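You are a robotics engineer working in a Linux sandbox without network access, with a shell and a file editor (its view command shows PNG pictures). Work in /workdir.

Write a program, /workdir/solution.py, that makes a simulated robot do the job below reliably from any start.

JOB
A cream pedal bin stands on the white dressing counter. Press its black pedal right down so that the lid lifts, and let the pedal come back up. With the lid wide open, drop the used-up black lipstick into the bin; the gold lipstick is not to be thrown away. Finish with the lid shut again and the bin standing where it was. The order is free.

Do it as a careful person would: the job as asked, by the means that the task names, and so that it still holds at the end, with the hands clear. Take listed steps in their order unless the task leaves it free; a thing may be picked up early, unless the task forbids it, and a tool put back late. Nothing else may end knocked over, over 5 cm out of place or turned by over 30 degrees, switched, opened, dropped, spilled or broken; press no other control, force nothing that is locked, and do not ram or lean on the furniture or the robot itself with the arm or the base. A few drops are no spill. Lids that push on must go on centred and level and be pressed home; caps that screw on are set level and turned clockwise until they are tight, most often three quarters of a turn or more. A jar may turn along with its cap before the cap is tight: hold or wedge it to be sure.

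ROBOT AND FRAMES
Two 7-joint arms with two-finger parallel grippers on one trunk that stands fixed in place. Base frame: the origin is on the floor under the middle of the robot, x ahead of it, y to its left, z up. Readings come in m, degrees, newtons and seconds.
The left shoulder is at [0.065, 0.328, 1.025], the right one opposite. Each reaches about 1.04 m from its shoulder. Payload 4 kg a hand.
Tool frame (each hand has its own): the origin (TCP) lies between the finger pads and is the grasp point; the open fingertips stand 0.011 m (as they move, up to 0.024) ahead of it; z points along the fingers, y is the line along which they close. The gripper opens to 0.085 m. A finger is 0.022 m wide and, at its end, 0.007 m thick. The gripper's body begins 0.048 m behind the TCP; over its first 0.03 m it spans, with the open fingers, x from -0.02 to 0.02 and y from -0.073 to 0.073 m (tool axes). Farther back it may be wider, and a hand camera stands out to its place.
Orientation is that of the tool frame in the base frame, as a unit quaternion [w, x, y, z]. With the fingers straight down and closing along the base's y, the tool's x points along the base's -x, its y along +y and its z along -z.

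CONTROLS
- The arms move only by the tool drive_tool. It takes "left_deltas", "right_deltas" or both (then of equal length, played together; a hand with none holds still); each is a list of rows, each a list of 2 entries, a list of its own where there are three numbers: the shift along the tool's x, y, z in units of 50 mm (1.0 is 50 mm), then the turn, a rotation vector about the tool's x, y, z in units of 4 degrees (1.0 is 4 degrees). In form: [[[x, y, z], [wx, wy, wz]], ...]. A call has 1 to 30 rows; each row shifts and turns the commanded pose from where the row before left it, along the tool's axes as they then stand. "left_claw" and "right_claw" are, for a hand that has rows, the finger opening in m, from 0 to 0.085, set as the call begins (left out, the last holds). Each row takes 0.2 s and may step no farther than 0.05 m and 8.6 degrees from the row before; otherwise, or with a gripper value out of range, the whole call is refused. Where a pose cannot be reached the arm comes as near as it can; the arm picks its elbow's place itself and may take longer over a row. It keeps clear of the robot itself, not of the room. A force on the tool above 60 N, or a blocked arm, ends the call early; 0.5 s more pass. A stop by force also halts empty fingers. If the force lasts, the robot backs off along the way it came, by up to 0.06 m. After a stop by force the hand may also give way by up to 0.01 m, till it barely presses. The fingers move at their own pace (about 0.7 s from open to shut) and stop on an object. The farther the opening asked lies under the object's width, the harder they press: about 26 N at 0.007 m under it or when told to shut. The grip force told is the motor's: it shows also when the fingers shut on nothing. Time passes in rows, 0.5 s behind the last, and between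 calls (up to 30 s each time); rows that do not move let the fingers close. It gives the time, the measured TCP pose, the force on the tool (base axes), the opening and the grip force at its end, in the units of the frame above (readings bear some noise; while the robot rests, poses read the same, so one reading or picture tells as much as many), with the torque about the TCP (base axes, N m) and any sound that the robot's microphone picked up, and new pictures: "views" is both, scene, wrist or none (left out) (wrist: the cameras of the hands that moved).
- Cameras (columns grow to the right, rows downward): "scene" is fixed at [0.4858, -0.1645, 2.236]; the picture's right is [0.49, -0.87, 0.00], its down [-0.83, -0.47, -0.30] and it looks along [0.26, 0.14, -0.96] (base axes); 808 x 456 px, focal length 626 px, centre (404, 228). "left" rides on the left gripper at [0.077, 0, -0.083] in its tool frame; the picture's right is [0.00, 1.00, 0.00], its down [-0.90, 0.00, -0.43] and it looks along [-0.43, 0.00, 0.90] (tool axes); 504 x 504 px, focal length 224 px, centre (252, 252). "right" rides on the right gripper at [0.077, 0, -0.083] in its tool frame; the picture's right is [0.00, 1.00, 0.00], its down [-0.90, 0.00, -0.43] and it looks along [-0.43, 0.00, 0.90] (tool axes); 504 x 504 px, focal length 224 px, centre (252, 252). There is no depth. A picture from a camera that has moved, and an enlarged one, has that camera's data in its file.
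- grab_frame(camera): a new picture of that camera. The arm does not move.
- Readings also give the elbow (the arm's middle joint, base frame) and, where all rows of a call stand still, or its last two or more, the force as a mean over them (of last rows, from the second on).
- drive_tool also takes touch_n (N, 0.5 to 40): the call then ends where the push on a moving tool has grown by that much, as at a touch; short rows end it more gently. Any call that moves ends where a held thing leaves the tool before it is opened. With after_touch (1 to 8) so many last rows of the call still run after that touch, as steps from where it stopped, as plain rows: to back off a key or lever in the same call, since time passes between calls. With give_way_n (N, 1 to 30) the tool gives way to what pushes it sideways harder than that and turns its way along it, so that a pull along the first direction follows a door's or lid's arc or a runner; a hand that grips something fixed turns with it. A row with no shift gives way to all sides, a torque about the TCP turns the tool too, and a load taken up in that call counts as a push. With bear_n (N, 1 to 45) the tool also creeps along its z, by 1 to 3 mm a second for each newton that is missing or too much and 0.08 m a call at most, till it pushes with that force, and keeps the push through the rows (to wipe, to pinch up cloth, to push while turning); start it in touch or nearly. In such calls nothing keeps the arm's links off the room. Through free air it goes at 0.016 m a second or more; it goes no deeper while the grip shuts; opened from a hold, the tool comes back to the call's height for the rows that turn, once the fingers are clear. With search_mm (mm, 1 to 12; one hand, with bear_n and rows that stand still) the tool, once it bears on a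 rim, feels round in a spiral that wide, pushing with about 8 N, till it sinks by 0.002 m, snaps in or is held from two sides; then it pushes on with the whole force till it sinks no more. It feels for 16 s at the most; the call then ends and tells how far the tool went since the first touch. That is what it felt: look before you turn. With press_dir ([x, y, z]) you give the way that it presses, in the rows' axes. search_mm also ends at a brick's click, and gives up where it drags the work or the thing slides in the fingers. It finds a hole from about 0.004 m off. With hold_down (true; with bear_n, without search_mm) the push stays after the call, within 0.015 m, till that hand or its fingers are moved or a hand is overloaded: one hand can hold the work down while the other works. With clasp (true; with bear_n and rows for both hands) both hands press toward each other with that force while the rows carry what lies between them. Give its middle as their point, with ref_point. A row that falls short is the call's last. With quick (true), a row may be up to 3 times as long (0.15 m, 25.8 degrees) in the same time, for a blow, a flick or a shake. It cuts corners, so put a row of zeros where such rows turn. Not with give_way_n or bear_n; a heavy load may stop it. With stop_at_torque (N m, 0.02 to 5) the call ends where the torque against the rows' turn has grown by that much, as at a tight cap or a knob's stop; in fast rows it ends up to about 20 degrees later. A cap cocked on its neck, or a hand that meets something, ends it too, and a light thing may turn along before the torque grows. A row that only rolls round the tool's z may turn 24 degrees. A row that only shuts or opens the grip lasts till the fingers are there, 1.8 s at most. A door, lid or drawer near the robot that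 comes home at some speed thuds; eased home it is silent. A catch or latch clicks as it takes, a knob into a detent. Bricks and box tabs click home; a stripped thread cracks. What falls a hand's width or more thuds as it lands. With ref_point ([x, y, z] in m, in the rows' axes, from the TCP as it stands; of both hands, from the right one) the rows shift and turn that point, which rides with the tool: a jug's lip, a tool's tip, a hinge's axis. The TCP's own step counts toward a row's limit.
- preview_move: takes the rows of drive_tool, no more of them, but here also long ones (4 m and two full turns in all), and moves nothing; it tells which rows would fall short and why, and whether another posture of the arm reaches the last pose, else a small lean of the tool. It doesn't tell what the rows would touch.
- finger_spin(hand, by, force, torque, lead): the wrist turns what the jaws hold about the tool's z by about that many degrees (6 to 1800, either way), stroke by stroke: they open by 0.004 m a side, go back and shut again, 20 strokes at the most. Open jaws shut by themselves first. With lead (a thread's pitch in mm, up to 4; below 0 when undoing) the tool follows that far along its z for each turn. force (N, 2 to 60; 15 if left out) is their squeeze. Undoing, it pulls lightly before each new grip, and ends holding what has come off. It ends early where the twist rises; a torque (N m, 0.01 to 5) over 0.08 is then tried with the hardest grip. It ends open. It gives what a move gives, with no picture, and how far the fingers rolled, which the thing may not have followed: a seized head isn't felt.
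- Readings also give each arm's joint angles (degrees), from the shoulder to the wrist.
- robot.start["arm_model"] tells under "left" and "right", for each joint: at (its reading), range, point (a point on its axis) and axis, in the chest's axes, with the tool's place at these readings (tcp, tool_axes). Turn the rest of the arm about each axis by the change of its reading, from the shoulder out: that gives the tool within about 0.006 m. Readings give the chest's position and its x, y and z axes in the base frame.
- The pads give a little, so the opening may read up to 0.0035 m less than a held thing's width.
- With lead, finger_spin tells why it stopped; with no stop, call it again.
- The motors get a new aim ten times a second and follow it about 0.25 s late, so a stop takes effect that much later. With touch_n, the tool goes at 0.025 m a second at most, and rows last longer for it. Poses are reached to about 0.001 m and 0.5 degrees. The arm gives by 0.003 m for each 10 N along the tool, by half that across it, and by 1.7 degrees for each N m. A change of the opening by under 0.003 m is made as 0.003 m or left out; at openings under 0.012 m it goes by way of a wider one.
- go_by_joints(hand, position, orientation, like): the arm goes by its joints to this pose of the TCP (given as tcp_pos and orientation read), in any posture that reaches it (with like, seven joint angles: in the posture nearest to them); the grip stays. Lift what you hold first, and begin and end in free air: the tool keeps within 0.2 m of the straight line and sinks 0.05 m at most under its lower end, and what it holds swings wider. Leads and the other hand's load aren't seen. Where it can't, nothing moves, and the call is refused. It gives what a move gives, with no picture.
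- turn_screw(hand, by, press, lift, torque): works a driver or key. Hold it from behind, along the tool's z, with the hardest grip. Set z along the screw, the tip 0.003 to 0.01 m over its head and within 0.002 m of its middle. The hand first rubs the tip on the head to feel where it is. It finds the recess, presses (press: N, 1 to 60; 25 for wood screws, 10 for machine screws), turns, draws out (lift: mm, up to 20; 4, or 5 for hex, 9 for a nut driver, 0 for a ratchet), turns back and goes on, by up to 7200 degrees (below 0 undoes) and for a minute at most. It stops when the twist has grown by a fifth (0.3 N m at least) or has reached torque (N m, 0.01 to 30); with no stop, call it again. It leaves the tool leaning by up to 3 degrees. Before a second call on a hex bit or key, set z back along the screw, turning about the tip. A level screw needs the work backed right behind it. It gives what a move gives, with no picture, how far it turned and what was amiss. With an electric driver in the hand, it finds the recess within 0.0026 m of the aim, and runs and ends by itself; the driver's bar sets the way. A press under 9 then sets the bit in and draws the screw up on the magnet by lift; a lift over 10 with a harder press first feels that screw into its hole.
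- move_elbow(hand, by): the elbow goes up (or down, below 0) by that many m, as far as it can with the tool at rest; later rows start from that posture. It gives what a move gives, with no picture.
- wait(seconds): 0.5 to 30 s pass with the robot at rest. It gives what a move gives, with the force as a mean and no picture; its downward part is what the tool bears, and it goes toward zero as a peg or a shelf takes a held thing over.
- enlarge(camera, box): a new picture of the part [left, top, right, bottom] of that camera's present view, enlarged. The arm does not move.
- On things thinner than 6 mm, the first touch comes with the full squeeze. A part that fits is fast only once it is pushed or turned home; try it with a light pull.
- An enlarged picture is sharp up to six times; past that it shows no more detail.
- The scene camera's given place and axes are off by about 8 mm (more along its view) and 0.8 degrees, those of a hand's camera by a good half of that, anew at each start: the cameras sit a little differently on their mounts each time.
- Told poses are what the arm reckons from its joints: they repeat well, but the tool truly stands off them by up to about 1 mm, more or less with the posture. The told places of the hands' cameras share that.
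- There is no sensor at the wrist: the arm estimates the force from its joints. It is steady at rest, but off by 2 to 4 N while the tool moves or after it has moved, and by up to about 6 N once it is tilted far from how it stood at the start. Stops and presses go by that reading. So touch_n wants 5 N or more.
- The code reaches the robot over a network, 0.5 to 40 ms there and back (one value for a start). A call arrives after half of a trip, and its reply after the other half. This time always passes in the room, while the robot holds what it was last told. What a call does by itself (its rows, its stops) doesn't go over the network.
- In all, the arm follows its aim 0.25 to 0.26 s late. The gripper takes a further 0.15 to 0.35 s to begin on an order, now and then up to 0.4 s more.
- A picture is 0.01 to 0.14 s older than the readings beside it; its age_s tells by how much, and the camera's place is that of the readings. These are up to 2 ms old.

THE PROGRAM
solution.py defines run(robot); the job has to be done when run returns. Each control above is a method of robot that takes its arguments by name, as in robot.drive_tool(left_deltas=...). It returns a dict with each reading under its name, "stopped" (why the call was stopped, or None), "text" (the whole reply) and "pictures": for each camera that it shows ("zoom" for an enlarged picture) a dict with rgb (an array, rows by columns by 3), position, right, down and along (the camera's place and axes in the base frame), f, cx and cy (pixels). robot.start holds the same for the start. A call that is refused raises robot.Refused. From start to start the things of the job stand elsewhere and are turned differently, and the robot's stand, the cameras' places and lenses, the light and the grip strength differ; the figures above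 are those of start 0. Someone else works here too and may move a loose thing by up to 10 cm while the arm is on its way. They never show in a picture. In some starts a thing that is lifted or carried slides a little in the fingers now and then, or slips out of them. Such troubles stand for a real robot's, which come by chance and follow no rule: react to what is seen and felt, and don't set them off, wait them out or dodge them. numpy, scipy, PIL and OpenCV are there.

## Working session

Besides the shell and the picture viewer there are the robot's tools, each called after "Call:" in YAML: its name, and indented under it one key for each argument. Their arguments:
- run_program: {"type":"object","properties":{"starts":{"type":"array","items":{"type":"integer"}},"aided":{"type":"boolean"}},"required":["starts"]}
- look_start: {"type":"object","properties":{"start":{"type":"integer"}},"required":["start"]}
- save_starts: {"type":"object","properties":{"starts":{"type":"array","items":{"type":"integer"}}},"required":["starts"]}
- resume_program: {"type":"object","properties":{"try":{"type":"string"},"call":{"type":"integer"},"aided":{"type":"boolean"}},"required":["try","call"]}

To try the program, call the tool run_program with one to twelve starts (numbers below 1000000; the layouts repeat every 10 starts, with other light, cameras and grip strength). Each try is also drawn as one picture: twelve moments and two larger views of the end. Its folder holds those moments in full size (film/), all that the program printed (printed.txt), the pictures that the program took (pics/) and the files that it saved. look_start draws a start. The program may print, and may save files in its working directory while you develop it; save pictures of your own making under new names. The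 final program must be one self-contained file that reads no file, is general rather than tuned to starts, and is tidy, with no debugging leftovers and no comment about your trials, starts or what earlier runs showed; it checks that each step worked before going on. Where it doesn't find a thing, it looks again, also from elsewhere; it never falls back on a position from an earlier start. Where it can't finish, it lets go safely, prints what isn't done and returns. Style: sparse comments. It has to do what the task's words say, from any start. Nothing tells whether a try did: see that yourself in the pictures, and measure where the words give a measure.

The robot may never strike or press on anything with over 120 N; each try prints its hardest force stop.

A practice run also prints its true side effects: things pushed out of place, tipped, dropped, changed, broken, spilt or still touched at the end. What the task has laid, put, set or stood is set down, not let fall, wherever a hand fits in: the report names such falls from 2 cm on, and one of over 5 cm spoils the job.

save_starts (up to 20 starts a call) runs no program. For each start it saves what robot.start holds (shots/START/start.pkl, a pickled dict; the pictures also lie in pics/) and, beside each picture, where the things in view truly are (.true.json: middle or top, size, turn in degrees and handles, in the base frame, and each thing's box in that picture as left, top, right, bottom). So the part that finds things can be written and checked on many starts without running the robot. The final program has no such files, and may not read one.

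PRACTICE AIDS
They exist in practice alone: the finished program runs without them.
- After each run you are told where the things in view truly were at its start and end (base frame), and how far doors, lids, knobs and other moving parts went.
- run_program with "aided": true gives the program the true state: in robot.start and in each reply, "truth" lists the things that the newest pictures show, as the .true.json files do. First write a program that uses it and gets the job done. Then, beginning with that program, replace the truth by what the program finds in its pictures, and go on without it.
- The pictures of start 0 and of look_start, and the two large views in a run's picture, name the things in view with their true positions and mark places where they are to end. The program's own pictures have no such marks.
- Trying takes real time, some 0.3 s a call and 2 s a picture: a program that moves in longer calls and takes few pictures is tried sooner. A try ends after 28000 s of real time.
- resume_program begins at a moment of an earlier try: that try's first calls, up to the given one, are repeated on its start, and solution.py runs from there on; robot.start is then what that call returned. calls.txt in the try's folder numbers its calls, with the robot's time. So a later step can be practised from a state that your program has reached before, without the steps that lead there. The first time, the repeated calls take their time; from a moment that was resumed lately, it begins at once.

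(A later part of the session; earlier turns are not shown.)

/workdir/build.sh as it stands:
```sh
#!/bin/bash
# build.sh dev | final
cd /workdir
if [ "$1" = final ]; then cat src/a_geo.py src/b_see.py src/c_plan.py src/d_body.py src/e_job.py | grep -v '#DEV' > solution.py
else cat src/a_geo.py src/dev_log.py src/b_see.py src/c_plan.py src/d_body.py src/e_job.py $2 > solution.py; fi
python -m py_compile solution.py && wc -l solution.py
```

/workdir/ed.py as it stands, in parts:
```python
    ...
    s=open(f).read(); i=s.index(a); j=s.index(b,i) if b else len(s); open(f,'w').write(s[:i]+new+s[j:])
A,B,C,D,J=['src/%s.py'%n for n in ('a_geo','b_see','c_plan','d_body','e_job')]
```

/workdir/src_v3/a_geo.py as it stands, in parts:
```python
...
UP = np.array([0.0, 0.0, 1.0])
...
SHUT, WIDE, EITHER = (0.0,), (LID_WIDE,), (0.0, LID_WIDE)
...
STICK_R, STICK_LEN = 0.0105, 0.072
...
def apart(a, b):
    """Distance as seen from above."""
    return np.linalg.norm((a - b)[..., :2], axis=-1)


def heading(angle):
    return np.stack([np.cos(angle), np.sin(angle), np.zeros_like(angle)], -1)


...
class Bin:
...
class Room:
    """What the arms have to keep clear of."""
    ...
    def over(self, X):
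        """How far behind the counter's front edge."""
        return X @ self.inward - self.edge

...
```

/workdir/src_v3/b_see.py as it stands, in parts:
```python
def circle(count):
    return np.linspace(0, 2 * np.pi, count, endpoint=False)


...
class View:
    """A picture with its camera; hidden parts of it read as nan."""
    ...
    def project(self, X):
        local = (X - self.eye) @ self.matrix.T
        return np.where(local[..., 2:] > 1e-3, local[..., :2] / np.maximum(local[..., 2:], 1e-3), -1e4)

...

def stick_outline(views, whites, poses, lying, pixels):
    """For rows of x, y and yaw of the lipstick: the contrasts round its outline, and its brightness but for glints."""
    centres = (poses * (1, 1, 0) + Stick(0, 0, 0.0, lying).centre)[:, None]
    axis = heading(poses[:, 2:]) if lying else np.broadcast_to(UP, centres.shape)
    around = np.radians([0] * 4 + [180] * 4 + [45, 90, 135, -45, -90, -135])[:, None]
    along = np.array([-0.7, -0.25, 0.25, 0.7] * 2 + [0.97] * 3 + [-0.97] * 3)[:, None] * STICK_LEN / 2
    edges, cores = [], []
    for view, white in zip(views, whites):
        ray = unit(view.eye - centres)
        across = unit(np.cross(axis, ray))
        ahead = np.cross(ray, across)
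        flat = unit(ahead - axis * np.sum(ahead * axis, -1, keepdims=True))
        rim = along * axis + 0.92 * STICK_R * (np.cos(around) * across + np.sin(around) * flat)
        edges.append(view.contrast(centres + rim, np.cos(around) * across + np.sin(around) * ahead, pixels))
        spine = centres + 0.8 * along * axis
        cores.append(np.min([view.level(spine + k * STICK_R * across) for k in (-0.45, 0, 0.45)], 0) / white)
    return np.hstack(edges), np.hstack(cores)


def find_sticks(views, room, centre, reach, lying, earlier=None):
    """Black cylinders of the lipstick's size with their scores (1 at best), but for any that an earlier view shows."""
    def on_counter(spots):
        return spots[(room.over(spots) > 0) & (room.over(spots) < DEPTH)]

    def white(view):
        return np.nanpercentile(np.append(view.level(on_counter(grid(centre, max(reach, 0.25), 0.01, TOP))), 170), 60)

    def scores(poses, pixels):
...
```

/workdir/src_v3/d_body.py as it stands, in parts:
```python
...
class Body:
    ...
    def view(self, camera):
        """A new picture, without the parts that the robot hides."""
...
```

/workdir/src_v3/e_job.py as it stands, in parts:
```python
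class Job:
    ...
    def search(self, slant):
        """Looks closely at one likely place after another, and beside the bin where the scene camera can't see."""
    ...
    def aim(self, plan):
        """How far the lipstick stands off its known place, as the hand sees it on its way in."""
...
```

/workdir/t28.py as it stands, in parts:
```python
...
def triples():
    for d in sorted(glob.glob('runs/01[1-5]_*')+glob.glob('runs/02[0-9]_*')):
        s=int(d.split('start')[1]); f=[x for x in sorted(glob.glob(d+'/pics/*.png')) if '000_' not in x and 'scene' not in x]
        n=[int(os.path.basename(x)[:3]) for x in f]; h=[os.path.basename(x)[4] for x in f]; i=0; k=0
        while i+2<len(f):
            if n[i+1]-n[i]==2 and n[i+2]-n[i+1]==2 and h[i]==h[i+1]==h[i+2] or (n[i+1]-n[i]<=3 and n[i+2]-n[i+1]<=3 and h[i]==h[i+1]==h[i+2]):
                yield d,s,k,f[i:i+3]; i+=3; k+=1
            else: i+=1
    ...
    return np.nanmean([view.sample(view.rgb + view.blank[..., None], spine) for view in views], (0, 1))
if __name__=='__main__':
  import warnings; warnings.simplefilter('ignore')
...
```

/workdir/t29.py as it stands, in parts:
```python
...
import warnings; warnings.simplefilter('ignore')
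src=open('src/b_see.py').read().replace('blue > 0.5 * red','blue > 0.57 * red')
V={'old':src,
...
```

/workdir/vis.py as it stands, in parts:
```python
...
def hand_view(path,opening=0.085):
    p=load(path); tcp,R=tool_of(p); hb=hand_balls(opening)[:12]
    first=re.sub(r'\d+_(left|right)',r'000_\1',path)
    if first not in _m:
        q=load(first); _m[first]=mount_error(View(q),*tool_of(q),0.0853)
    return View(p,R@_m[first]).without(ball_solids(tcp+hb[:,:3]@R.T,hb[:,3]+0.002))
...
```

```bash
cd /workdir; cat src/d_body.py; grep -h "\] aim" runs/*/log.txt | awk '{print $3}' | sort -n | tr '\n' ' '
```

```text
def other_hand(hand):
    return HANDS[1 - HANDS.index(hand)]


class Body:
    """The robot's controls and cameras, in terms of the base frame."""

    def __init__(self, robot):
        self.robot, self.state = robot, robot.start
        chest, axes = np.array(robot.start["chest position"]), np.array(robot.start["chest axes"])
        self.arms = {hand: Arm(robot.start["arm_model"][hand], chest, axes) for hand in HANDS}
        self.offsets = {hand: mount_error(View(robot.start["pictures"][hand]), *self.pose(hand), self.opening(hand))
                        for hand in HANDS}
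        self.offsets["scene"] = np.zeros(3)
        self.thuds = 0

    def call(self, control, **arguments):
        try:
            self.state = getattr(self.robot, control)(**arguments)
        except self.robot.Refused as refusal:
            log('REFUSED',control,refusal) #DEV
            raise Setback(f"the robot refused a move ({refusal})") from None
        self.thuds += "thud" in self.state["text"]
        log('KEYS',{k:v for k,v in self.state.items() if not k.startswith(('left','right','chest')) and k not in ('text','truth')}) if "thud" in self.state["text"] or self.state["stopped"] else 0 #DEV

    def joints(self, hand):
        return np.radians(self.state[hand + "_joint angles"])

    def pose(self, hand):
        R = Rotation.from_quat(np.roll(self.state[hand + "_orientation"], -1)).as_matrix()
        return np.array(self.state[hand + "_tcp_pos"]), R

    def opening(self, hand):
        return self.state[hand + "_opening"]

    def holding(self, hand):
        return 0.014 < self.opening(hand) < 0.027

    def balls(self, hand, q=None):
        C, r = self.arms[hand].balls((self.joints(hand) if q is None else q)[None], hand_balls(self.opening(hand)))
        return C[0], r

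    def view(self, camera):
        """A new picture, without the parts that the robot hides."""
        offset, solids = self.offsets[camera], []
        for hand in HANDS:
            centres, radii = self.balls(hand)
            if hand == camera:
                offset, in_sight = self.pose(hand)[1] @ offset, np.r_[:FINGERS + 2, -8:0]
                solids += list(ball_solids(centres[in_sight], radii[in_sight]))
            else:
                solids += list(ball_solids(centres, radii + 0.012))
        return View(self.robot.grab_frame(camera=camera)["pictures"][camera], offset).without(solids)

    def wait(self, seconds):
        self.call("wait", seconds=seconds)
        log('wait',state=self.state) if 'heard' in self.state['text'] else 0 #DEV

    def grip(self, hand, opening):
        self.call("drive_tool", **{hand + "_deltas": [[[0, 0, 0], [0, 0, 0]]], hand + "_claw": opening})
        log('grip',hand,opening,self.opening(hand),state=self.state) #DEV
        self.wait(0.5)

    def shift(self, hand, by, step=0.02, turn=(0, 0, 0), **options):
        """Moves the tool in a straight line; tells whether it got through without a stop."""
        R = self.pose(hand)[1]
        rows = int(np.clip(np.ceil(max(np.linalg.norm(by) / step, np.linalg.norm(turn) / 0.08)), 1, 30))
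        turn = np.array(turn) / rows
        deltas = [[(Rotation.from_rotvec(-k * turn).apply(by @ R) / rows / 0.05).tolist(),
                   (np.degrees(turn) / 4).tolist()] for k in range(rows)]
        self.call("drive_tool", **{hand + "_deltas": deltas}, **options)
        log('shift',hand,np.round(by,3),self.state[hand+'_tcp_pos'],self.state[hand+'_ft_force'],self.state[hand+'_wrist_torque'],self.opening(hand),self.state['stopped'],state=self.state) #DEV
        return not self.state["stopped"]

    def slide(self, hand, p, R, step=0.02, **options):
        p0, R0 = self.pose(hand)
        return self.shift(hand, p - p0, step, Rotation.from_matrix(R0.T @ R).as_rotvec(), **options)

    def legs(self, hand, goals):
        """Splits a way through joint space into short legs that keep the tool near their chords."""
        for goal in goals:
            start = self.joints(hand)
            p = self.arms[hand].forward(line(start, goal, 12))[0]
            sag = line(self.pose(hand)[0], p[-1], 12) - p
            curved = np.linalg.norm(sag, axis=1).max() > 0.06 or sag[:, 2].max() > 0.03
            if (np.abs(goal - start) * [1, 1, 1, 1, 1, 1, 0.4]).max() > (0.3 if curved else 0.8):
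                yield from self.legs(hand, [(start + goal) / 2, goal])
            else:
                yield goal

    def swing(self, hand, goal, splits=2):
        """Goes by the joints, in halves where that is refused; tells whether the tool got there."""
        p, R = self.arms[hand].forward(goal[None])[:2]
        orientation = np.roll(Rotation.from_matrix(R[0]).as_quat(), 1).tolist()
        try:
            self.call("go_by_joints", hand=hand, position=p[0].tolist(), orientation=orientation,
                      like=np.degrees(goal).tolist())
        except Setback:
            log('  refused from/to',splits,hand,np.degrees(self.joints(hand)).round(),np.degrees(goal).round()) #DEV
            return splits > 0 and all(self.swing(hand, q, splits - 1) for q in line(self.joints(hand), goal, 2))
        log('swing',hand,np.degrees(goal).round(),'off',np.degrees(self.joints(hand)-goal).round(),self.state[hand+'_tcp_pos'],'miss %.4f'%np.linalg.norm(self.pose(hand)[0] - p),self.opening(hand),self.state['stopped'],state=self.state) #DEV
        return not self.state["stopped"] and np.linalg.norm(self.pose(hand)[0] - p) < 0.008


def cheapest(plans):
    return min(filter(None, plans), key=lambda plan: plan.cost, default=None)


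def cheapest_pair(pairs, what):
    pairs = list(filter(all, pairs))
    if not pairs:
        raise Setback(f"{what} out of reach")
    return min(pairs, key=lambda pair: pair[0].cost + pair[1].cost)


class Pilot:
    """Plans actions and brings the arms to them."""

    def __init__(self, body):
        self.body, self.room = body, None
        self.idle = set()  # hands that stand out over the counter and may be taken back
        self.loaded = None  # the hand that holds the lipstick
        self.trail = []  # where that hand was each time its hold was checked

    def plan(self, hand, action, other=None, now=None, known=None):
        """The best plan found, with more searching where there is little room."""
        if other is None and other_hand(hand) not in self.idle:
            other = self.body.balls(other_hand(hand))
        now, best = self.body.joints(hand) if now is None else now, None
        for good_enough in (6, 8, 0):
            found = best_plan(self.room, hand, self.body.arms[hand], now, action, other, best or known)
            best = cheapest([best, found])
            if best and best.cost < good_enough:
                break
        return best

    def choose(self, action):
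        return cheapest(self.plan(hand, action) for hand in HANDS if hand != self.loaded)

    def travel(self, plan):
        """Takes the arm to the plan's start; tells whether the plan holds for the posture that it arrives in."""
        body, room, hand = self.body, self.room, plan.hand
        arm, other = body.arms[hand], body.balls(other_hand(hand))
        balls = hand_balls(body.opening(hand), hand == self.loaded)

        def clear(q):
            C, r = arm.balls(q, balls)
            return np.minimum(room.gap(C, r, room.lids), robot_gap(arm, C, r, other))

        def over_counter(q):
            return room.over(arm.forward(q)[0]) - 0.04

        path = hand == self.loaded and joint_path(arm, body.joints(hand), plan.q[HOVER], [clear, over_counter])
        path = path or joint_path(arm, body.joints(hand), plan.q[HOVER], [clear])
        log('travel',hand,plan.action[0].__qualname__.split('.')[0],'cost %.1f'%plan.cost,path and len(path)) #DEV
        if not path:
            arm.shunned.append(plan.q[HOVER])
            log('TRAVEL FAILED no path') #DEV
            return False
        for goal in body.legs(hand, path[1:]):
            before = body.joints(hand)
            arrived = body.swing(hand, goal)
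            self.check_load()
            if not arrived and np.abs(body.joints(hand) - before).max() > 0.02:
                log('BACKING OFF') #DEV
                body.swing(hand, before)
                self.check_load()
            if np.abs(body.joints(hand) - goal).max() > 0.3 or not arrived:
                arm.shunned.append(goal)
                break
        p, R = body.pose(hand)
        if np.linalg.norm(p - plan.points[HOVER]) > 0.01 or np.linalg.norm(R - plan.R) > 0.06:
            log('TRAVEL FAILED not there') #DEV
            return False
        log('arrival cost',arm_costs(room, arm, plan.paths, body.joints(hand)[None], other)[0][0],plan.cost) #DEV
        return arm_costs(room, arm, plan.paths, body.joints(hand)[None], other)[0][0] < plan.cost + 2

    def reach(self, plan):
        """Goes to the start of the plan, or of another one for the same hand and action, and gives that."""
        if not plan:
            raise Setback("out of reach")
        body, hand, action, opening = self.body, plan.hand, plan.action, plan.paths.opening
        if other_hand(hand) in self.idle:
            self.park(other_hand(hand))
        self.idle.add(hand)
        if body.opening(hand) > opening + 0.003 and hand != self.loaded:
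            body.grip(hand, opening)
        for tries in range(5):
            plan = self.plan(hand, action, known=plan) if tries else plan
            if plan and self.travel(plan):
                if body.opening(hand) < opening - 0.003 and hand != self.loaded:
                    body.grip(hand, opening)
                return plan
        raise Setback("no free way for the arm")

    def park(self, *hands):
        """Takes idle hands back beside the trunk."""
        for hand in hands:
            for _ in range(4):
                if hand in self.idle:
                    plan = self.plan(hand, resting(self.room, self.body.arms[hand]), self.body.balls(other_hand(hand)))
                    if plan and self.travel(plan):
                        self.idle.remove(hand)

    def follow(self, plan, *steps, offset=0.0, **options):
        """Moves through steps of the plan; tells whether the tool got to each."""
        for step in steps:
            goal = plan.points[step] + offset
            self.body.slide(plan.hand, goal, plan.R, **options)
            if self.body.state["stopped"] or np.linalg.norm(self.body.pose(plan.hand)[0] - goal) > 0.008:
                return False
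        return True

    def withdraw(self, plan, step=0.02):
        for goal, pace in ((ENTRY, step), (HOVER, 0.02)):
            if not self.follow(plan, goal, step=pace):
                self.follow(plan, goal, step=pace)

    def check_load(self):
        if self.loaded:
            self.trail.append(self.body.pose(self.loaded)[0])
            if self.body.state["stopped"]:
                # A move ends where its load is lost, and the fingers need a moment to show it.
                self.trail.append(self.trail[-1])
                self.body.wait(1)
            if not self.body.holding(self.loaded):
                self.loaded = None
                raise Slip("the lipstick slipped out of the fingers")
0.3043320157698223 0.4096420852260458 0.43976094087378853 0.4936928578278646 0.4987802816820996 0.5370684910033431 0.5498042340789523 0.5880542078188488 0.5954827705309504 0.6419135084641832 0.6515356117770786 0.6822471555677198 0.7053896611822503 0.7258632402482367 0.7387380325900657 0.772784314960951 0.7860495307970615 0.8399454431519623 0.9264138747184049 0.9281205027585938 0.9368815872640835 0.9448305286821865 0.9580977186560631 0.9798212434564318 0.9922502237771239 0.9924317679944493 0.994437705370642 0.9993335705782685 1.0 1.0 1.0 1.0 1.0 1.0 1.0 1.0 1.0 1.0 1.0 1.0 1.0 1.0 1.0 1.0 1.0 1.0 1.0 1.0 
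```

```bash
cd /workdir; cat > t31.py <<'E'
import json, sys, glob
from PIL import Image
src=''.join(open('src/%s.py'%n).read() for n in ('a_geo','b_see'))
def log(*a,**k): print(*a)
exec(src)
def load(path):
    d=json.load(open(path.replace('.png','.json'))); d['rgb']=np.array(Image.open(path).convert('RGB')); return d
if __name__=='__main__':
    v=View(load('runs/024_start52871/pics/083_left.png'))
    room=Room(Bin(0.707,-0.073,np.radians(181)),np.array([1.,0,0]),0.55); room.lids=WIDE
    c=np.array([0.75,0.14,0.836])
    for i in range(3): print([(round(s,2),st.centre.round(4)) for s,st in find_sticks([v],room,c,0.02,False)])
    st=find_sticks([v],room,c,0.02,False)[0][1]
    e,co=stick_outline([v],[200],np.array([[*st.centre[:2],0]]),False,1.5); print(e.round(2),co.round(2))
    e,co=stick_outline([v],[200],np.array([[.75,.14,0]]),False,1.5); print(e.round(2),co.round(2))
    im=Image.fromarray(v.rgb.astype(np.uint8)).crop((215,230,275,290)).resize((720,720),Image.BICUBIC)
    from PIL import ImageDraw
    d=ImageDraw.Draw(im)
    for z,col in((0.8,'red'),(0.872,'lime')):
        for P in v.project(st.centre*(1,1,0)+UP*z+STICK_R*heading(circle(24))):
            x,y=(P+0.5-(215,230))*12; d.ellipse((x-2,y-2,x+2,y+2),fill=col)
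    im.save('out/aim.png')
E
python t31.py
```

```text
[(np.float64(0.28), array([0.7534, 0.144 , 0.836 ]))]
[(np.float64(0.29), array([0.7535, 0.1439, 0.836 ]))]
[(np.float64(0.29), array([0.7535, 0.1439, 0.836 ]))]
[[ 0.38  0.51  0.56  0.49 -0.   -0.   -0.01  0.01  0.5   0.53  0.1   0.48
   0.44  0.04]] [[0.2 0.2 0.2 0.2 0.2 0.2 0.2 0.2 0.2 0.2 0.2 0.2 0.2 0.2]]
[[-0.01 -0.    0.    0.01 -0.01 -0.01 -0.01 -0.01  0.    0.    0.47  0.17
   0.11 -0.01]] [[0.2 0.2 0.2 0.2 0.2 0.2 0.2 0.2 0.2 0.2 0.2 0.2 0.2 0.2]]
```

View /workdir/out/aim.png

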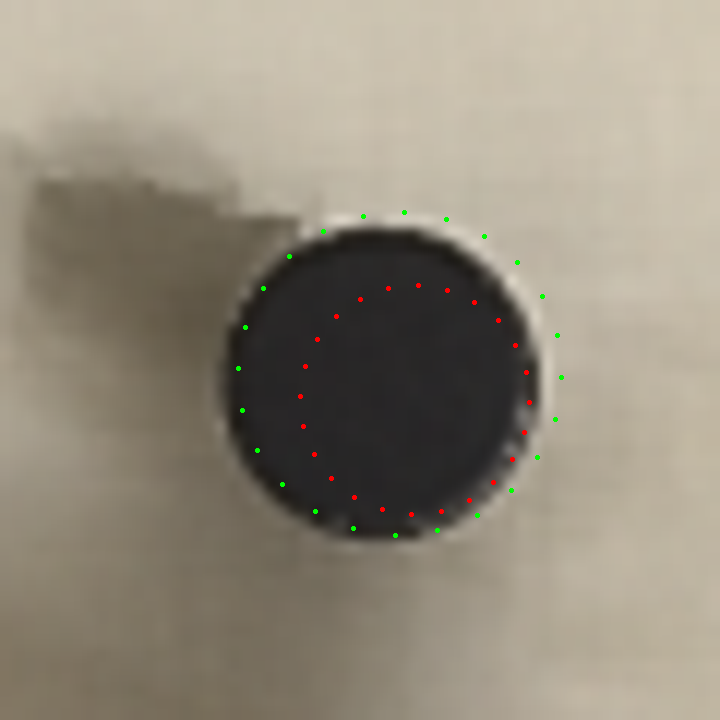

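```bash
cd /workdir; cat > t32.py <<'E'
import re, os
exec(open('t31.py').read().split("if __name__")[0])
def log(*a,**k): pass
old=stick_outline
code=open('src/b_see.py').read(); code=code[code.index('def stick_outline'):code.index('def find_sticks')]
code=code.replace("""        rim = along * axis + 0.92 * STICK_R * (np.cos(around) * across + np.sin(around) * flat)
""","""        end_on = np.linalg.norm(np.cross(axis, view.eye - centres), axis=-1, keepdims=True) < K * STICK_R
        rim = np.where(end_on, along.max(), along) * axis + 0.92 * STICK_R * (np.cos(around) * across + np.sin(around) * flat)
""")
exec(code); new=stick_outline
cases=[('runs/024_start52871/pics/083_left.png',np.array([0.75,0.14,0.836]),Bin(0.707,-0.073,3.16))]
for d in sorted(glob.glob('runs/*')):
    if not os.path.exists(d+'/log.txt'): continue
    t=open(d+'/log.txt').read()
    m=re.search(r'STICK \(array\(\[(.*?)\]\), False',t); b=re.search(r'\] bin \[.*?\] \[(.*?)\]',t)
    if not m or not b: continue
    c=np.array([float(x) for x in m[1].split(',')]); B=Bin(*map(float,b[1].split()))
    for f in sorted(glob.glob(d+'/pics/*_left.png')+glob.glob(d+'/pics/*_right.png')):
        j=json.load(open(f.replace('.png','.json')))
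        if np.linalg.norm(np.array(j['position'])-c)<0.26: cases.append((f,c,B)); break
for f,c,B in cases:
    v=View(load(f)); room=Room(B,np.array([1.,0,0]),c[0]-0.3); room.lids=WIDE; out=[]
    D=apart(v.eye,c)
    if D>0.07: continue
    for fn,K in ((old,0),(new,2),(new,2.5),(new,3)):
        stick_outline=fn; r=find_sticks([v],room,c,0.02,False)
        out.append('%.2f %s'%(r[0][0],((r[0][1].centre-c)[:2]*1000).round(1)) if r else 'none')
    print(f[5:24],'D %.3f'%D,' | '.join(out))
E
python t32.py
```

```text
024_start52871/pics D 0.008 0.28 [3.4 4. ] | 1.00 [4.5 5.3] | 1.00 [4.4 5.3] | 1.00 [4.4 5.3]
014_start0/pics/074 D 0.068 0.64 [-5.8  3.6] | 0.65 [-5.8  3.6] | 0.64 [-5.9  3.6] | 0.64 [-5.9  3.6]
014_start1/pics/071 D 0.010 0.39 [1.5 4.1] | 1.00 [3.1 4.3] | 1.00 [3.2 4.2] | 1.00 [3.1 4.2]
015_start3/pics/130 D 0.055 0.13 [ 4.7 10.8] | 0.12 [3.  4.4] | 0.13 [2.9 4.2] | 0.13 [ 4.8 10.8]
015_start7/pics/119 D 0.048 0.58 [6.1 2.6] | 0.58 [6.1 2.6] | 0.58 [6.1 2.7] | 0.59 [6.  2.6]
015_start9/pics/155 D 0.040 0.49 [-2.9  4.7] | 0.49 [-3.   4.7] | 0.49 [-2.9  4.7] | 0.86 [-3.   7.7]
020_start19/pics/08 D 0.060 0.27 [5.4 5.7] | 0.26 [5.4 5.7] | 0.25 [5.5 5.6] | 0.26 [5.5 5.7]
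020_start29/pics/09 D 0.038 0.32 [ 3.2 -6.5] | 0.33 [ 3.2 -6.3] | 0.33 [ 3.2 -6.4] | 0.33 [ 3.2 -6.4]
021_start4471/pics/ D 0.002 0.88 [ 0.7 -5.6] | 1.00 [ 0.6 -6.1] | 1.00 [ 0.6 -6.2] | 1.00 [ 0.6 -6.2]
022_start13/pics/11 D 0.029 0.53 [-4.   4.1] | 0.53 [-4.1  4.1] | 0.98 [-3.6  4.6] | 0.47 [-4.2 -1.3]
022_start27/pics/07 D 0.018 0.63 [6.1 2.1] | 1.00 [5.7 2.7] | 1.00 [5.8 2.7] | 1.00 [5.8 2.7]
023_start20453/pics D 0.014 0.31 [-1.9  6.9] | 0.85 [-4.2  3.7] | 0.84 [-4.1  3.8] | 0.83 [-4.   3.8]
023_start3060/pics/ D 0.028 0.72 [ 5.4 -1.1] | 0.72 [ 5.4 -0.9] | 1.00 [ 5.4 -0.8] | 1.00 [ 5.4 -0.8]
023_start8847/pics/ D 0.029 0.63 [ 4.  -1.7] | 0.63 [ 4.  -1.7] | 0.63 [ 4.  -1.7] | 1.00 [ 3.6 -1. ]
```

```bash
cd /workdir; python - <<'E'
s=open('t32.py').read()
s=s.replace("((old,0),(new,2),(new,2.5),(new,3))","((old,0),(new,3),(new,4),(new,6),(new,8))").replace("if D>0.07: continue","if D>0.1: continue\n    P=v.project(c); crops.append(Image.fromarray(v.rgb.astype(np.uint8)).crop((int(P[0])-30,int(P[1])-30,int(P[0])+30,int(P[1])+30)).resize((240,240),Image.BICUBIC))")
s=s.replace("for f,c,B in cases:","crops=[]\nfor f,c,B in cases:")
s+="M=Image.new('RGB',(240*7,240*(len(crops)//7+1)))\nfor k,i in enumerate(crops): M.paste(i,(k%7*240,k//7*240))\nM.save('out/aims.png')\n"
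open('t33.py','w').write(s)
E
python t33.py
```

```text
024_start52871/pics D 0.008 0.28 [3.4 4. ] | 1.00 [4.5 5.3] | 1.00 [4.4 5.3] | 1.00 [4.4 5.3] | 1.00 [4.3 5.3]
014_start0/pics/074 D 0.068 0.65 [-5.8  3.6] | 0.64 [-5.9  3.6] | 0.64 [-5.9  3.6] | 0.65 [-5.8  3.5] | 0.93 [-5.3  3.2]
014_start1/pics/071 D 0.010 0.38 [1.5 4.1] | 1.00 [3.1 4.2] | 1.00 [3.2 4.2] | 1.00 [3.  4.2] | 1.00 [3.1 4.3]
014_start2/pics/068 D 0.090 0.99 [5.3 1.1] | 0.99 [5.2 1.1] | 0.99 [5.3 1.1] | 0.99 [5.3 1.2] | 0.99 [5.3 1.1]
015_start3/pics/130 D 0.055 0.13 [3.1 4. ] | 0.12 [ 4.8 10.9] | 0.06 [ 3.8 10. ] | 0.31 [-0.3  2.8] | 0.32 [-0.4  2.6]
015_start5/pics/121 D 0.083 0.77 [-6.5 -3.1] | 0.76 [-6.4 -3.2] | 0.77 [-6.6 -3.1] | 0.77 [-6.5 -3.1] | 0.84 [-5.9 -3.5]
015_start7/pics/119 D 0.048 0.58 [6.  2.6] | 0.59 [6.  2.6] | 1.00 [6.7 2.9] | 1.00 [6.6 2.9] | 1.00 [6.6 2.9]
015_start9/pics/155 D 0.040 0.49 [-2.9  4.7] | 0.49 [-3.   4.7] | 0.78 [-3.2  5.7] | 0.80 [-3.1  5.5] | 0.80 [-3.2  5.5]
020_start17/pics/07 D 0.074 0.52 [ 1.7 -1.5] | 0.52 [ 1.7 -1.5] | 0.52 [ 1.6 -1.5] | 0.52 [ 1.7 -1.5] | 0.91 [ 1.9 -1.5]
020_start19/pics/08 D 0.060 0.27 [5.4 5.7] | 0.26 [5.5 5.7] | 0.26 [5.5 5.7] | 0.60 [5.5 7.2] | 0.60 [5.5 7.1]
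020_start29/pics/09 D 0.038 0.33 [ 3.3 -6.3] | 0.33 [ 3.2 -6.5] | 0.81 [ 1.5 -0.9] | 0.82 [ 1.4 -0.7] | 0.83 [ 1.4 -0.7]
021_start4471/pics/ D 0.002 0.88 [ 0.6 -5.6] | 1.00 [ 0.6 -6.3] | 1.00 [ 0.6 -6.1] | 1.00 [ 0.6 -6.2] | 1.00 [ 0.6 -6.1]
021_start500006/pic D 0.078 0.76 [-3.7  0.5] | 0.76 [-3.7  0.5] | 0.77 [-3.8  0.5] | 0.77 [-3.7  0.5] | 0.71 [-2.8 -0.6]
022_start13/pics/11 D 0.029 0.53 [-4.1  4. ] | 0.49 [-4.3 -1.3] | 0.99 [-3.5  4.5] | 0.99 [-3.5  4.5] | 0.98 [-3.5  4.6]
022_start16/pics/07 D 0.071 0.73 [2.7 1.4] | 0.73 [2.6 1.4] | 0.73 [2.7 1.4] | 0.73 [2.6 1.4] | 1.00 [2.7 1.4]
022_start27/pics/07 D 0.018 0.64 [6.5 2.3] | 1.00 [5.8 2.5] | 1.00 [5.8 2.7] | 1.00 [5.8 2.5] | 1.00 [5.7 2.6]
023_start20453/pics D 0.014 0.31 [-2.1  6.8] | 0.83 [-3.9  3.7] | 0.85 [-4.2  3.8] | 0.84 [-4.1  3.8] | 0.85 [-4.2  3.7]
023_start3060/pics/ D 0.028 0.72 [ 5.4 -0.9] | 1.00 [ 5.5 -0.7] | 1.00 [ 5.5 -0.7] | 1.00 [ 5.4 -0.7] | 1.00 [ 5.5 -0.7]
023_start777772/pic D 0.093 0.81 [1.1 7. ] | 0.82 [1. 7.] | 0.82 [1. 7.] | 0.81 [1.1 7. ] | 0.81 [1.1 7. ]
023_start8847/pics/ D 0.029 0.63 [ 4.  -1.7] | 1.00 [ 3.5 -1.1] | 1.00 [ 3.5 -1.2] | 1.00 [ 3.6 -1.1] | 1.00 [ 3.5 -1. ]
```

View /workdir/out/aims.png

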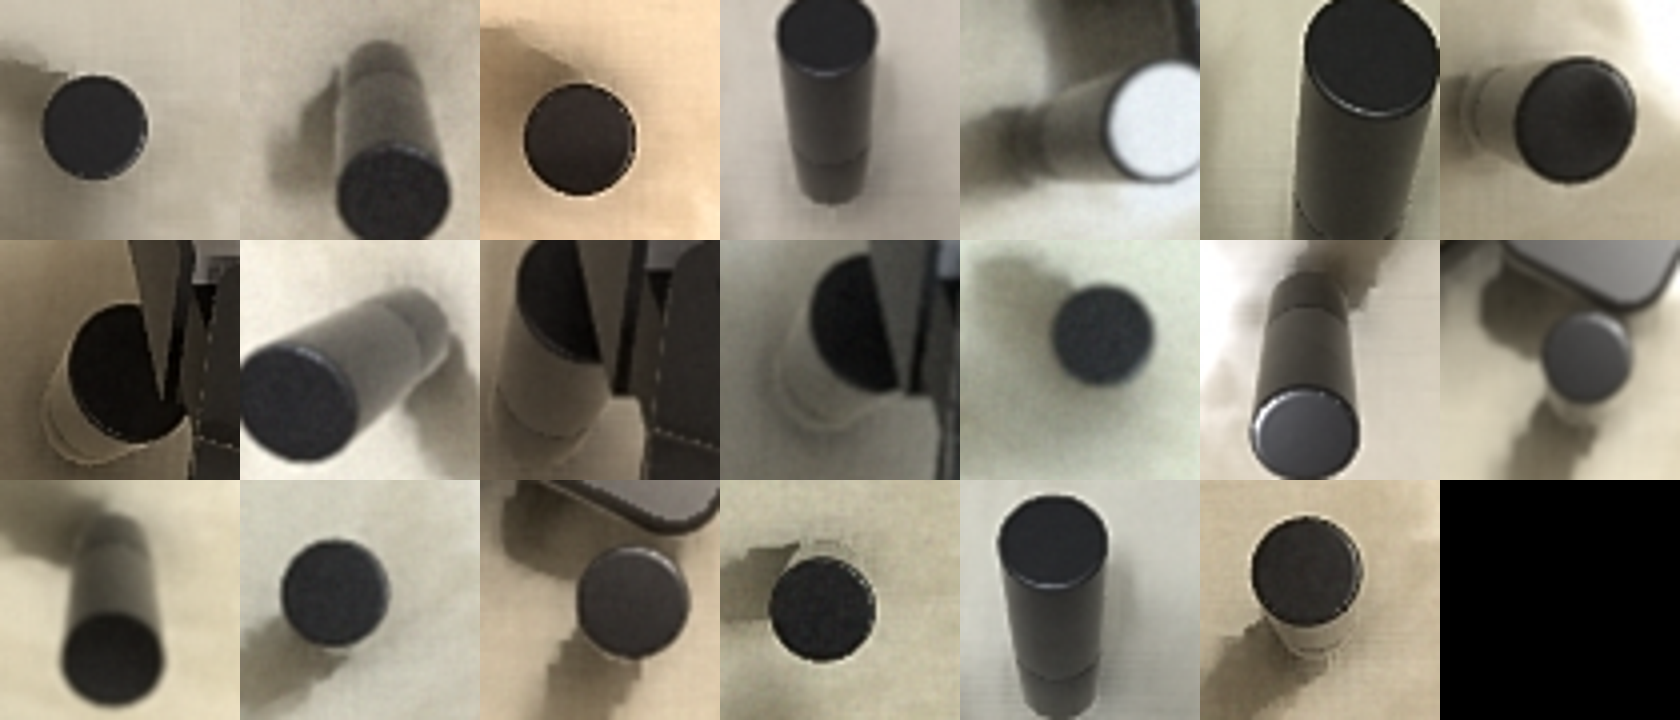

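```bash
cd /workdir; python - <<'E'
p='src/b_see.py'; s=open(p).read()
a="""        rim = along * axis + 0.92 * STICK_R * (np.cos(around) * across + np.sin(around) * flat)
"""
b="""        # Seen from nearly straight above, the glossy shaft mirrors the counter and only the top shows black.
        end_on = np.linalg.norm(np.cross(axis, view.eye - centres), axis=-1, keepdims=True) < 0.08
        rim = np.where(end_on, along.max(), along) * axis
        rim = rim + 0.92 * STICK_R * (np.cos(around) * across + np.sin(around) * flat)
"""
assert a in s; open(p,'w').write(s.replace(a,b))
E
grep -l find_sticks t*.py; cat t24.py; for f in t26.py t27.py t28.py; do echo "--- $f"; cat $f; done
```

```text
t17.py
t21.py
t22.py
t29.py
t31.py
t32.py
t33.py
exec(open('vis.py').read())
import pickle
def log(*a,**k): pass
if not os.path.exists('out/clutter.pkl'):
    P=[]
    for s,k,f in scans():
        c,a,n,e,l=lay(s); room=Room(Bin(*c,a),n,e); room.stick=Stick(*l[:2],0.,False)
        X=raised_points([hand_view(x) for x in f],room); X=X[room.stick.distance(X)>0.018]
        al=np.cross(UP,n)
        P.append((s,k,np.c_[room.over(X),(X-room.bin.centre)@al,X[:,2]]))
    pickle.dump(P,open('out/clutter.pkl','wb'))
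P=pickle.load(open('out/clutter.pkl','rb'))
def synth(i):
    r=np.random.default_rng(i)
    while True:
        inw=np.radians(r.choice([-45,0,45])); n=heading(inw); al=np.cross(UP,n)
        edge=r.choice([0.4,0.45,0.5,0.55,0.6]); c=n*(edge+r.uniform(0.098,0.132))+al*r.uniform(-0.7,0.5)
        l=c+n*(edge+0.15-c@n)+al*r.uniform(0.17,0.35)
        if 0.62<np.hypot(*c[:2])<0.83 and -30<np.degrees(np.arctan2(c[1],c[0]))<38 and np.hypot(*l[:2])<1.0: break
    rel=90*(i%4)+r.uniform(-10,10)
    room=Room(Bin(c[0],c[1],inw+np.radians(rel)),n,edge)
    Y=np.vstack([p for s,k,p in P if s==9]); X=n*(edge+Y[:,:1])+al*(c@al+Y[:,1:2])+UP*Y[:,2:]
    st=Stick(*l[:2],0.,False)
    X=X[(room.bin.pedal_distance(X)>0.014)&(room.bin.body_distance(X)>0.015)&(st.distance(X)>0.07)]
    room.set_clutter(X)
    return room,st,'%3d inw %3.0f edge %.2f bin %.2f %5.2f rel %3.0f stick %.2f %5.2f'%(i,np.degrees(inw),edge,c[0],c[1],rel,l[0],l[1])
if __name__=='__main__':
  for i in range(int(sys.argv[1]),int(sys.argv[2])):
    room,st,txt=synth(i); body=Body(Rb(start(i%10))); pilot=Pilot(body); pilot.room=room; t=time.time()
    pilot.idle=set(HANDS); f=lambda p:'%4.1f'%p.cost if p else ' -- '
    for h in HANDS:
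        p=pilot.plan(h,pressing(room)); w=p and pilot.plan(other_hand(h),pushing_lid(room,LID_LIFTED,91),body.balls(h,p.q[END]))
        txt+=' | %s press %s widen %s'%(h[0],f(p),f(w))
    room.lids=WIDE; room.stick=st
    for h in HANDS:
        txt+=' | %s g %s d %s s %s'%(h[0],f(pilot.plan(h,grasping(room,0.07))),f(pilot.plan(h,dropping(room))),f(pilot.plan(h,pushing_lid(room,LID_WIDE,66))))
    print(txt,'%.0fs'%(time.time()-t),flush=True)
--- t26.py
exec(open('t24.py').read().split("if __name__")[0])
ids=[i for i in range(0,400,4) if 'inw -45' in synth(i)[2]][:16]
for i in ids[int(sys.argv[1])::2]:
    room,st,txt=synth(i); body=Body(Rb(start(i%10))); pilot=Pilot(body); pilot.room=room; t=time.time()
    pilot.idle=set(HANDS); f=lambda p:'%4.1f'%p.cost if p else ' -- '
    h='right'
    for rep in range(3):
        p=pilot.plan(h,pressing(room)); w=p and pilot.plan(other_hand(h),pushing_lid(room,LID_LIFTED,91),body.balls(h,p.q[END]))
        txt+=' | press %s widen %s'%(f(p),f(w))
        if not p: break
    print(txt,'%.0fs'%(time.time()-t),flush=True)
--- t27.py
exec(open('vis.py').read())
rows=[]
for d,fs,st in (('runs/022_start13',['063_right','065_right','067_right','070_right','119_left'],Stick(0.573,0.205,0.,False)),('runs/022_start16',['097_left','099_left','102_left','116_left','145_left'],Stick(0.581,0.309,2.66,True))):
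    row=[]
    for f in fs:
        v=View(load(d+'/pics/'+f+'.png')); u=v.project(st.centre).round().astype(int)
        im=cv2.copyMakeBorder(v.rgb.astype(np.uint8),60,60,60,60,cv2.BORDER_CONSTANT)
        c=im[u[1]+15:u[1]+105,u[0]+15:u[0]+105]; row.append(cv2.resize(c,(300,300),interpolation=cv2.INTER_CUBIC))
    rows.append(np.hstack(row))
cv2.imwrite('out/t27.png',np.vstack(rows)[...,::-1])
--- t28.py
exec(open('vis.py').read())
import pickle
def log(*a,**k): pass
def triples():
    for d in sorted(glob.glob('runs/01[1-5]_*')+glob.glob('runs/02[0-9]_*')):
        s=int(d.split('start')[1]); f=[x for x in sorted(glob.glob(d+'/pics/*.png')) if '000_' not in x and 'scene' not in x]
        n=[int(os.path.basename(x)[:3]) for x in f]; h=[os.path.basename(x)[4] for x in f]; i=0; k=0
        while i+2<len(f):
            if n[i+1]-n[i]==2 and n[i+2]-n[i+1]==2 and h[i]==h[i+1]==h[i+2] or (n[i+1]-n[i]<=3 and n[i+2]-n[i+1]<=3 and h[i]==h[i+1]==h[i+2]):
                yield d,s,k,f[i:i+3]; i+=3; k+=1
            else: i+=1
def colour(views,stick):
    spine = stick.centre + np.linspace(-0.025, 0.025, 6)[:, None] * stick.axis
    return np.nanmean([view.sample(view.rgb + view.blank[..., None], spine) for view in views], (0, 1))
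if __name__=='__main__':
  import warnings; warnings.simplefilter('ignore')
  for d,s,k,fs in triples():
    if k>1: continue
    c,a,n,e,l=lay(s); room=Room(Bin(*c,a),n,e); room.lids=WIDE if k else SHUT
    vs=[hand_view(x).without(bin_solids(room.bin,room.lids[-1])) for x in fs]
    sp=grid(l,0.25,0.01,TOP); sp=sp[(room.over(sp)>0)&(room.over(sp)<DEPTH)]
    W=np.nanpercentile([v.sample(v.rgb+v.blank[...,None],sp) for v in vs],60,axis=(0,1))
    out='%s %d white %s'%(d[5:],k,W.round())
    for name,p in (('black',l),('gold',l+0.14*np.cross(UP,n))):
        G=grid(p,0.008,0.001); ed,co=stick_outline(vs,[W.max()]*3,G,False,1.5)
        votes=np.clip(np.minimum(ed-0.1,0.6-co)/0.12,-1,1); sc=np.nansum(votes,1)/np.maximum(np.isfinite(votes).sum(1),0.7*42)
        b=np.argmax(np.nansum(ed,1)); col=colour(vs,Stick(*G[b],False))
        if np.isfinite(col[0]): out+=' | %s sc %.2f lev %.2f b/r %.2f rel %.2f'%(name,sc[b],col.max()/W.max(),col[2]/col[0],col[2]/col[0]/(W[2]/W[0]))
    print(out)
```

```bash
cd /workdir; cat vis.py | head -40; cat t29.py; cat layouts.py | head -30
```

```text
import sys,glob,os,time,re
exec(open('src/a_geo.py').read()+open('src/dev_log.py').read()+open('src/b_see.py').read()+open('src/c_plan.py').read()+open('src/d_body.py').read())
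from tr import start
from layouts import lay
from dev import load
np.set_printoptions(precision=3,suppress=True,linewidth=200)
class Rb:
    def __init__(s,st): s.start=st
def scene_view(s):
    d=start(s); b=Body(Rb(d)); L=[b.balls(h) for h in HANDS]
    return View(d['pictures']['scene']).without(ball_solids(np.vstack([l[0] for l in L]),np.hstack([l[1] for l in L])+0.015))
def tool_of(p):
    ax=np.array([p['right'],p['down'],p['along']])
    cam=np.array([[0,1,0],[-0.9,0,-0.43],[-0.43,0,0.9]]); cam=unit(cam); R=ax.T@cam
    return p['position']-R@CAMERA,R
_m={}
def hand_view(path,opening=0.085):
    p=load(path); tcp,R=tool_of(p); hb=hand_balls(opening)[:12]
    first=re.sub(r'\d+_(left|right)',r'000_\1',path)
    if first not in _m:
        q=load(first); _m[first]=mount_error(View(q),*tool_of(q),0.0853)
    return View(p,R@_m[first]).without(ball_solids(tcp+hb[:,:3]@R.T,hb[:,3]+0.002))
def scans():
    for d in sorted(glob.glob('runs/005_*')+glob.glob('runs/006_*')):
        s=int(d.split('start')[1]); f=[x for x in sorted(glob.glob(d+'/pics/*.png')) if '000_' not in x]
        yield s,0,f[:3]
        yield s,1,f[3:6]
def shade(v,scale=1):
    return cv2.resize(np.where(np.isnan(v.blank)[...,None],v.rgb*0.6+[60,0,0],v.rgb).astype(np.uint8),None,fx=scale,fy=scale,interpolation=cv2.INTER_CUBIC)
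def dots(im,v,X,scale=1,col=(255,0,0),r=1):
    for u in v.project(X): cv2.circle(im,tuple(np.clip((u+0.5)*scale,-9999,9999).astype(int)),r,col,-1)
    return im
def wrap(a): return (a+np.pi)%(2*np.pi)-np.pi
exec(open('t28.py').read().split("if __name__")[0])
import warnings; warnings.simplefilter('ignore')
src=open('src/b_see.py').read().replace('blue > 0.5 * red','blue > 0.57 * red')
V={'old':src,
 'min':src.replace("view.level(centres + 0.8 * along * axis) / white","np.min([view.level(centres + 0.8 * along * axis + k * STICK_R * across) for k in (-0.45, 0, 0.45)], 0) / white"),
 'side':src.replace("view.level(centres + 0.8 * along * axis) / white","np.min([view.level(centres + 0.8 * along * axis + k * STICK_R * across) for k in (-0.4, 0.4)], 0) / white")}
T=list(triples())[int(sys.argv[1])::2]
for d,s,k,fs in T:
    if k==0: continue
    c,a,n,e,l=lay(s); room=Room(Bin(*c,a),n,e); room.lids=WIDE
    known=[l]+[np.r_[np.array(m.split(','),float)] for m in re.findall(r'STICK \(array\(\[(.*?)\]',open(d+('/log.txt' if os.path.exists(d+'/log.txt') else '/printed.txt')).read())]
    vs=[hand_view(x) for x in fs]
    for name,code in V.items():
        exec(code)
        def log(*a,**k): pass
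        for lying in (False,True):
            for sc,st in find_sticks(vs,room,room.bin.centre,0.8,lying):
                if sc>0.3: print(name,d[5:],k,int(lying),int(any(apart(st.centre,x)<0.03 for x in known)),int(any(apart(st.centre,x)<0.02 and abs(st.centre[2]-x[2])<0.01 for x in known)),'%.2f'%sc,'over %.2f along %.2f'%(room.over(st.centre),(st.centre-l)@np.cross(UP,n)),flush=True)
import numpy as np
# bin xy, pedal dir, counter yaw, black lipstick xy (development only)
L={0:((0.796,-0.058),135.6,45,(0.643,0.134)),1:((0.707,-0.073),-178.7,0,(0.75,0.14)),2:((0.666,-0.201),-134.4,-45,(0.912,-0.007)),
3:((0.667,0.053),143.2,45,(0.573,0.205)),4:((0.665,0.341),-80.7,0,(0.7,0.59)),5:((0.719,-0.17),-128,-45,(0.983,0.064)),
6:((0.811,0.035),132.3,45,(0.643,0.276)),7:((0.528,0.366),-136.2,45,(0.396,0.523)),8:((0.754,-0.199),-129.7,-45,(0.983,-0.007)),9:((0.667,-0.268),-54,-45,(0.841,-0.148))}
def lay(s):
    c,a,y,l=L[s%10]; n=np.array([np.cos(np.radians(y)),np.sin(np.radians(y)),0])
    return c,np.radians(a),n,float(n[:2]@l-0.15),np.array([*l,0.836])
```

```bash
cd /workdir; cat > t34.py <<'E'
exec(open('t28.py').read().split("if __name__")[0])
import warnings; warnings.simplefilter('ignore')
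V={'old':open('src_v3/b_see.py').read(),'new':open('src/b_see.py').read()}
T=[t for t in triples() if not t[0].startswith(('runs/016','runs/017','runs/018','runs/019','runs/020','runs/022'))][int(sys.argv[1])::2]
for d,s,k,fs in T:
    if k==0: continue
    c,a,n,e,l=lay(s); room=Room(Bin(*c,a),n,e); room.lids=WIDE
    vs=[hand_view(x) for x in fs]
    for name,code in V.items():
        exec(code)
        def log(*a,**k): pass
        for sc,st in find_sticks(vs,room,room.bin.centre,0.8,False):
            if sc>0.3: print(name,d[5:],k,int(apart(st.centre,l)<0.02),'%.2f'%sc,'over %.2f along %.2f'%(room.over(st.centre),(st.centre-l)@np.cross(UP,n)),flush=True)
E
(python t34.py 0 > o1 2>&1 & python t34.py 1 > o2 2>&1; wait); cat o1 o2 | python -c "
import sys
L=[l.split() for l in sys.stdin]
for n in ('old','new'):
    print(n,'true',sorted(float(l[4]) for l in L if l[0]==n and l[3]=='1'))
    print(n,'false',sorted(((float(l[4]),l[1],l[6],l[8]) for l in L if l[0]==n and l[3]=='0'))[-8:])
"
```

```text
old true [0.46, 0.61, 0.68, 0.71, 0.71, 0.71, 0.75, 0.77, 0.79, 0.8, 0.82, 0.91, 0.91, 0.95, 0.95, 0.96, 0.98, 0.98, 0.99, 0.99, 0.99, 1.0, 1.0, 1.0, 1.0, 1.0, 1.0, 1.0, 1.0, 1.0, 1.0, 1.0, 1.0, 1.0, 1.0, 1.0, 1.0, 1.0, 1.0, 1.0, 1.0, 1.0, 1.0, 1.0, 1.0, 1.0, 1.0, 1.0, 1.0, 1.0, 1.0, 1.0, 1.0, 1.0]
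old false [(0.55, '021_start731204', '0.40', '-0.06'), (0.57, '021_start731204', '0.42', '0.18'), (0.62, '021_start500006', '0.41', '-0.94'), (0.65, '021_start4471', '0.37', '-1.02'), (0.66, '021_start500006', '0.41', '-0.98'), (0.67, '021_start264', '0.42', '0.17'), (1.0, '014_start1', '0.12', '0.03'), (1.0, '014_start4', '0.12', '0.05')]
new true [0.66, 0.68, 0.71, 0.71, 0.71, 0.75, 0.77, 0.82, 0.83, 0.85, 0.88, 0.91, 0.91, 0.95, 0.95, 0.96, 0.98, 0.98, 0.99, 0.99, 0.99, 0.99, 1.0, 1.0, 1.0, 1.0, 1.0, 1.0, 1.0, 1.0, 1.0, 1.0, 1.0, 1.0, 1.0, 1.0, 1.0, 1.0, 1.0, 1.0, 1.0, 1.0, 1.0, 1.0, 1.0, 1.0, 1.0, 1.0, 1.0, 1.0, 1.0, 1.0, 1.0, 1.0]
new false [(0.56, '021_start731204', '0.40', '-0.06'), (0.57, '021_start731204', '0.43', '0.18'), (0.61, '021_start500006', '0.41', '-0.94'), (0.65, '021_start4471', '0.37', '-1.02'), (0.65, '021_start500006', '0.41', '-0.97'), (0.67, '021_start264', '0.42', '0.17'), (1.0, '014_start1', '0.12', '0.03'), (1.0, '014_start4', '0.12', '0.05')]
```

```bash
cd /workdir; ./build.sh final; rm -rf src_v4; cp -r src src_v4; cp solution.py final_v4.py; awk 'length>120' solution.py | wc -l; grep -c DEV solution.py
```

```text
1316 solution.py
0
0
```

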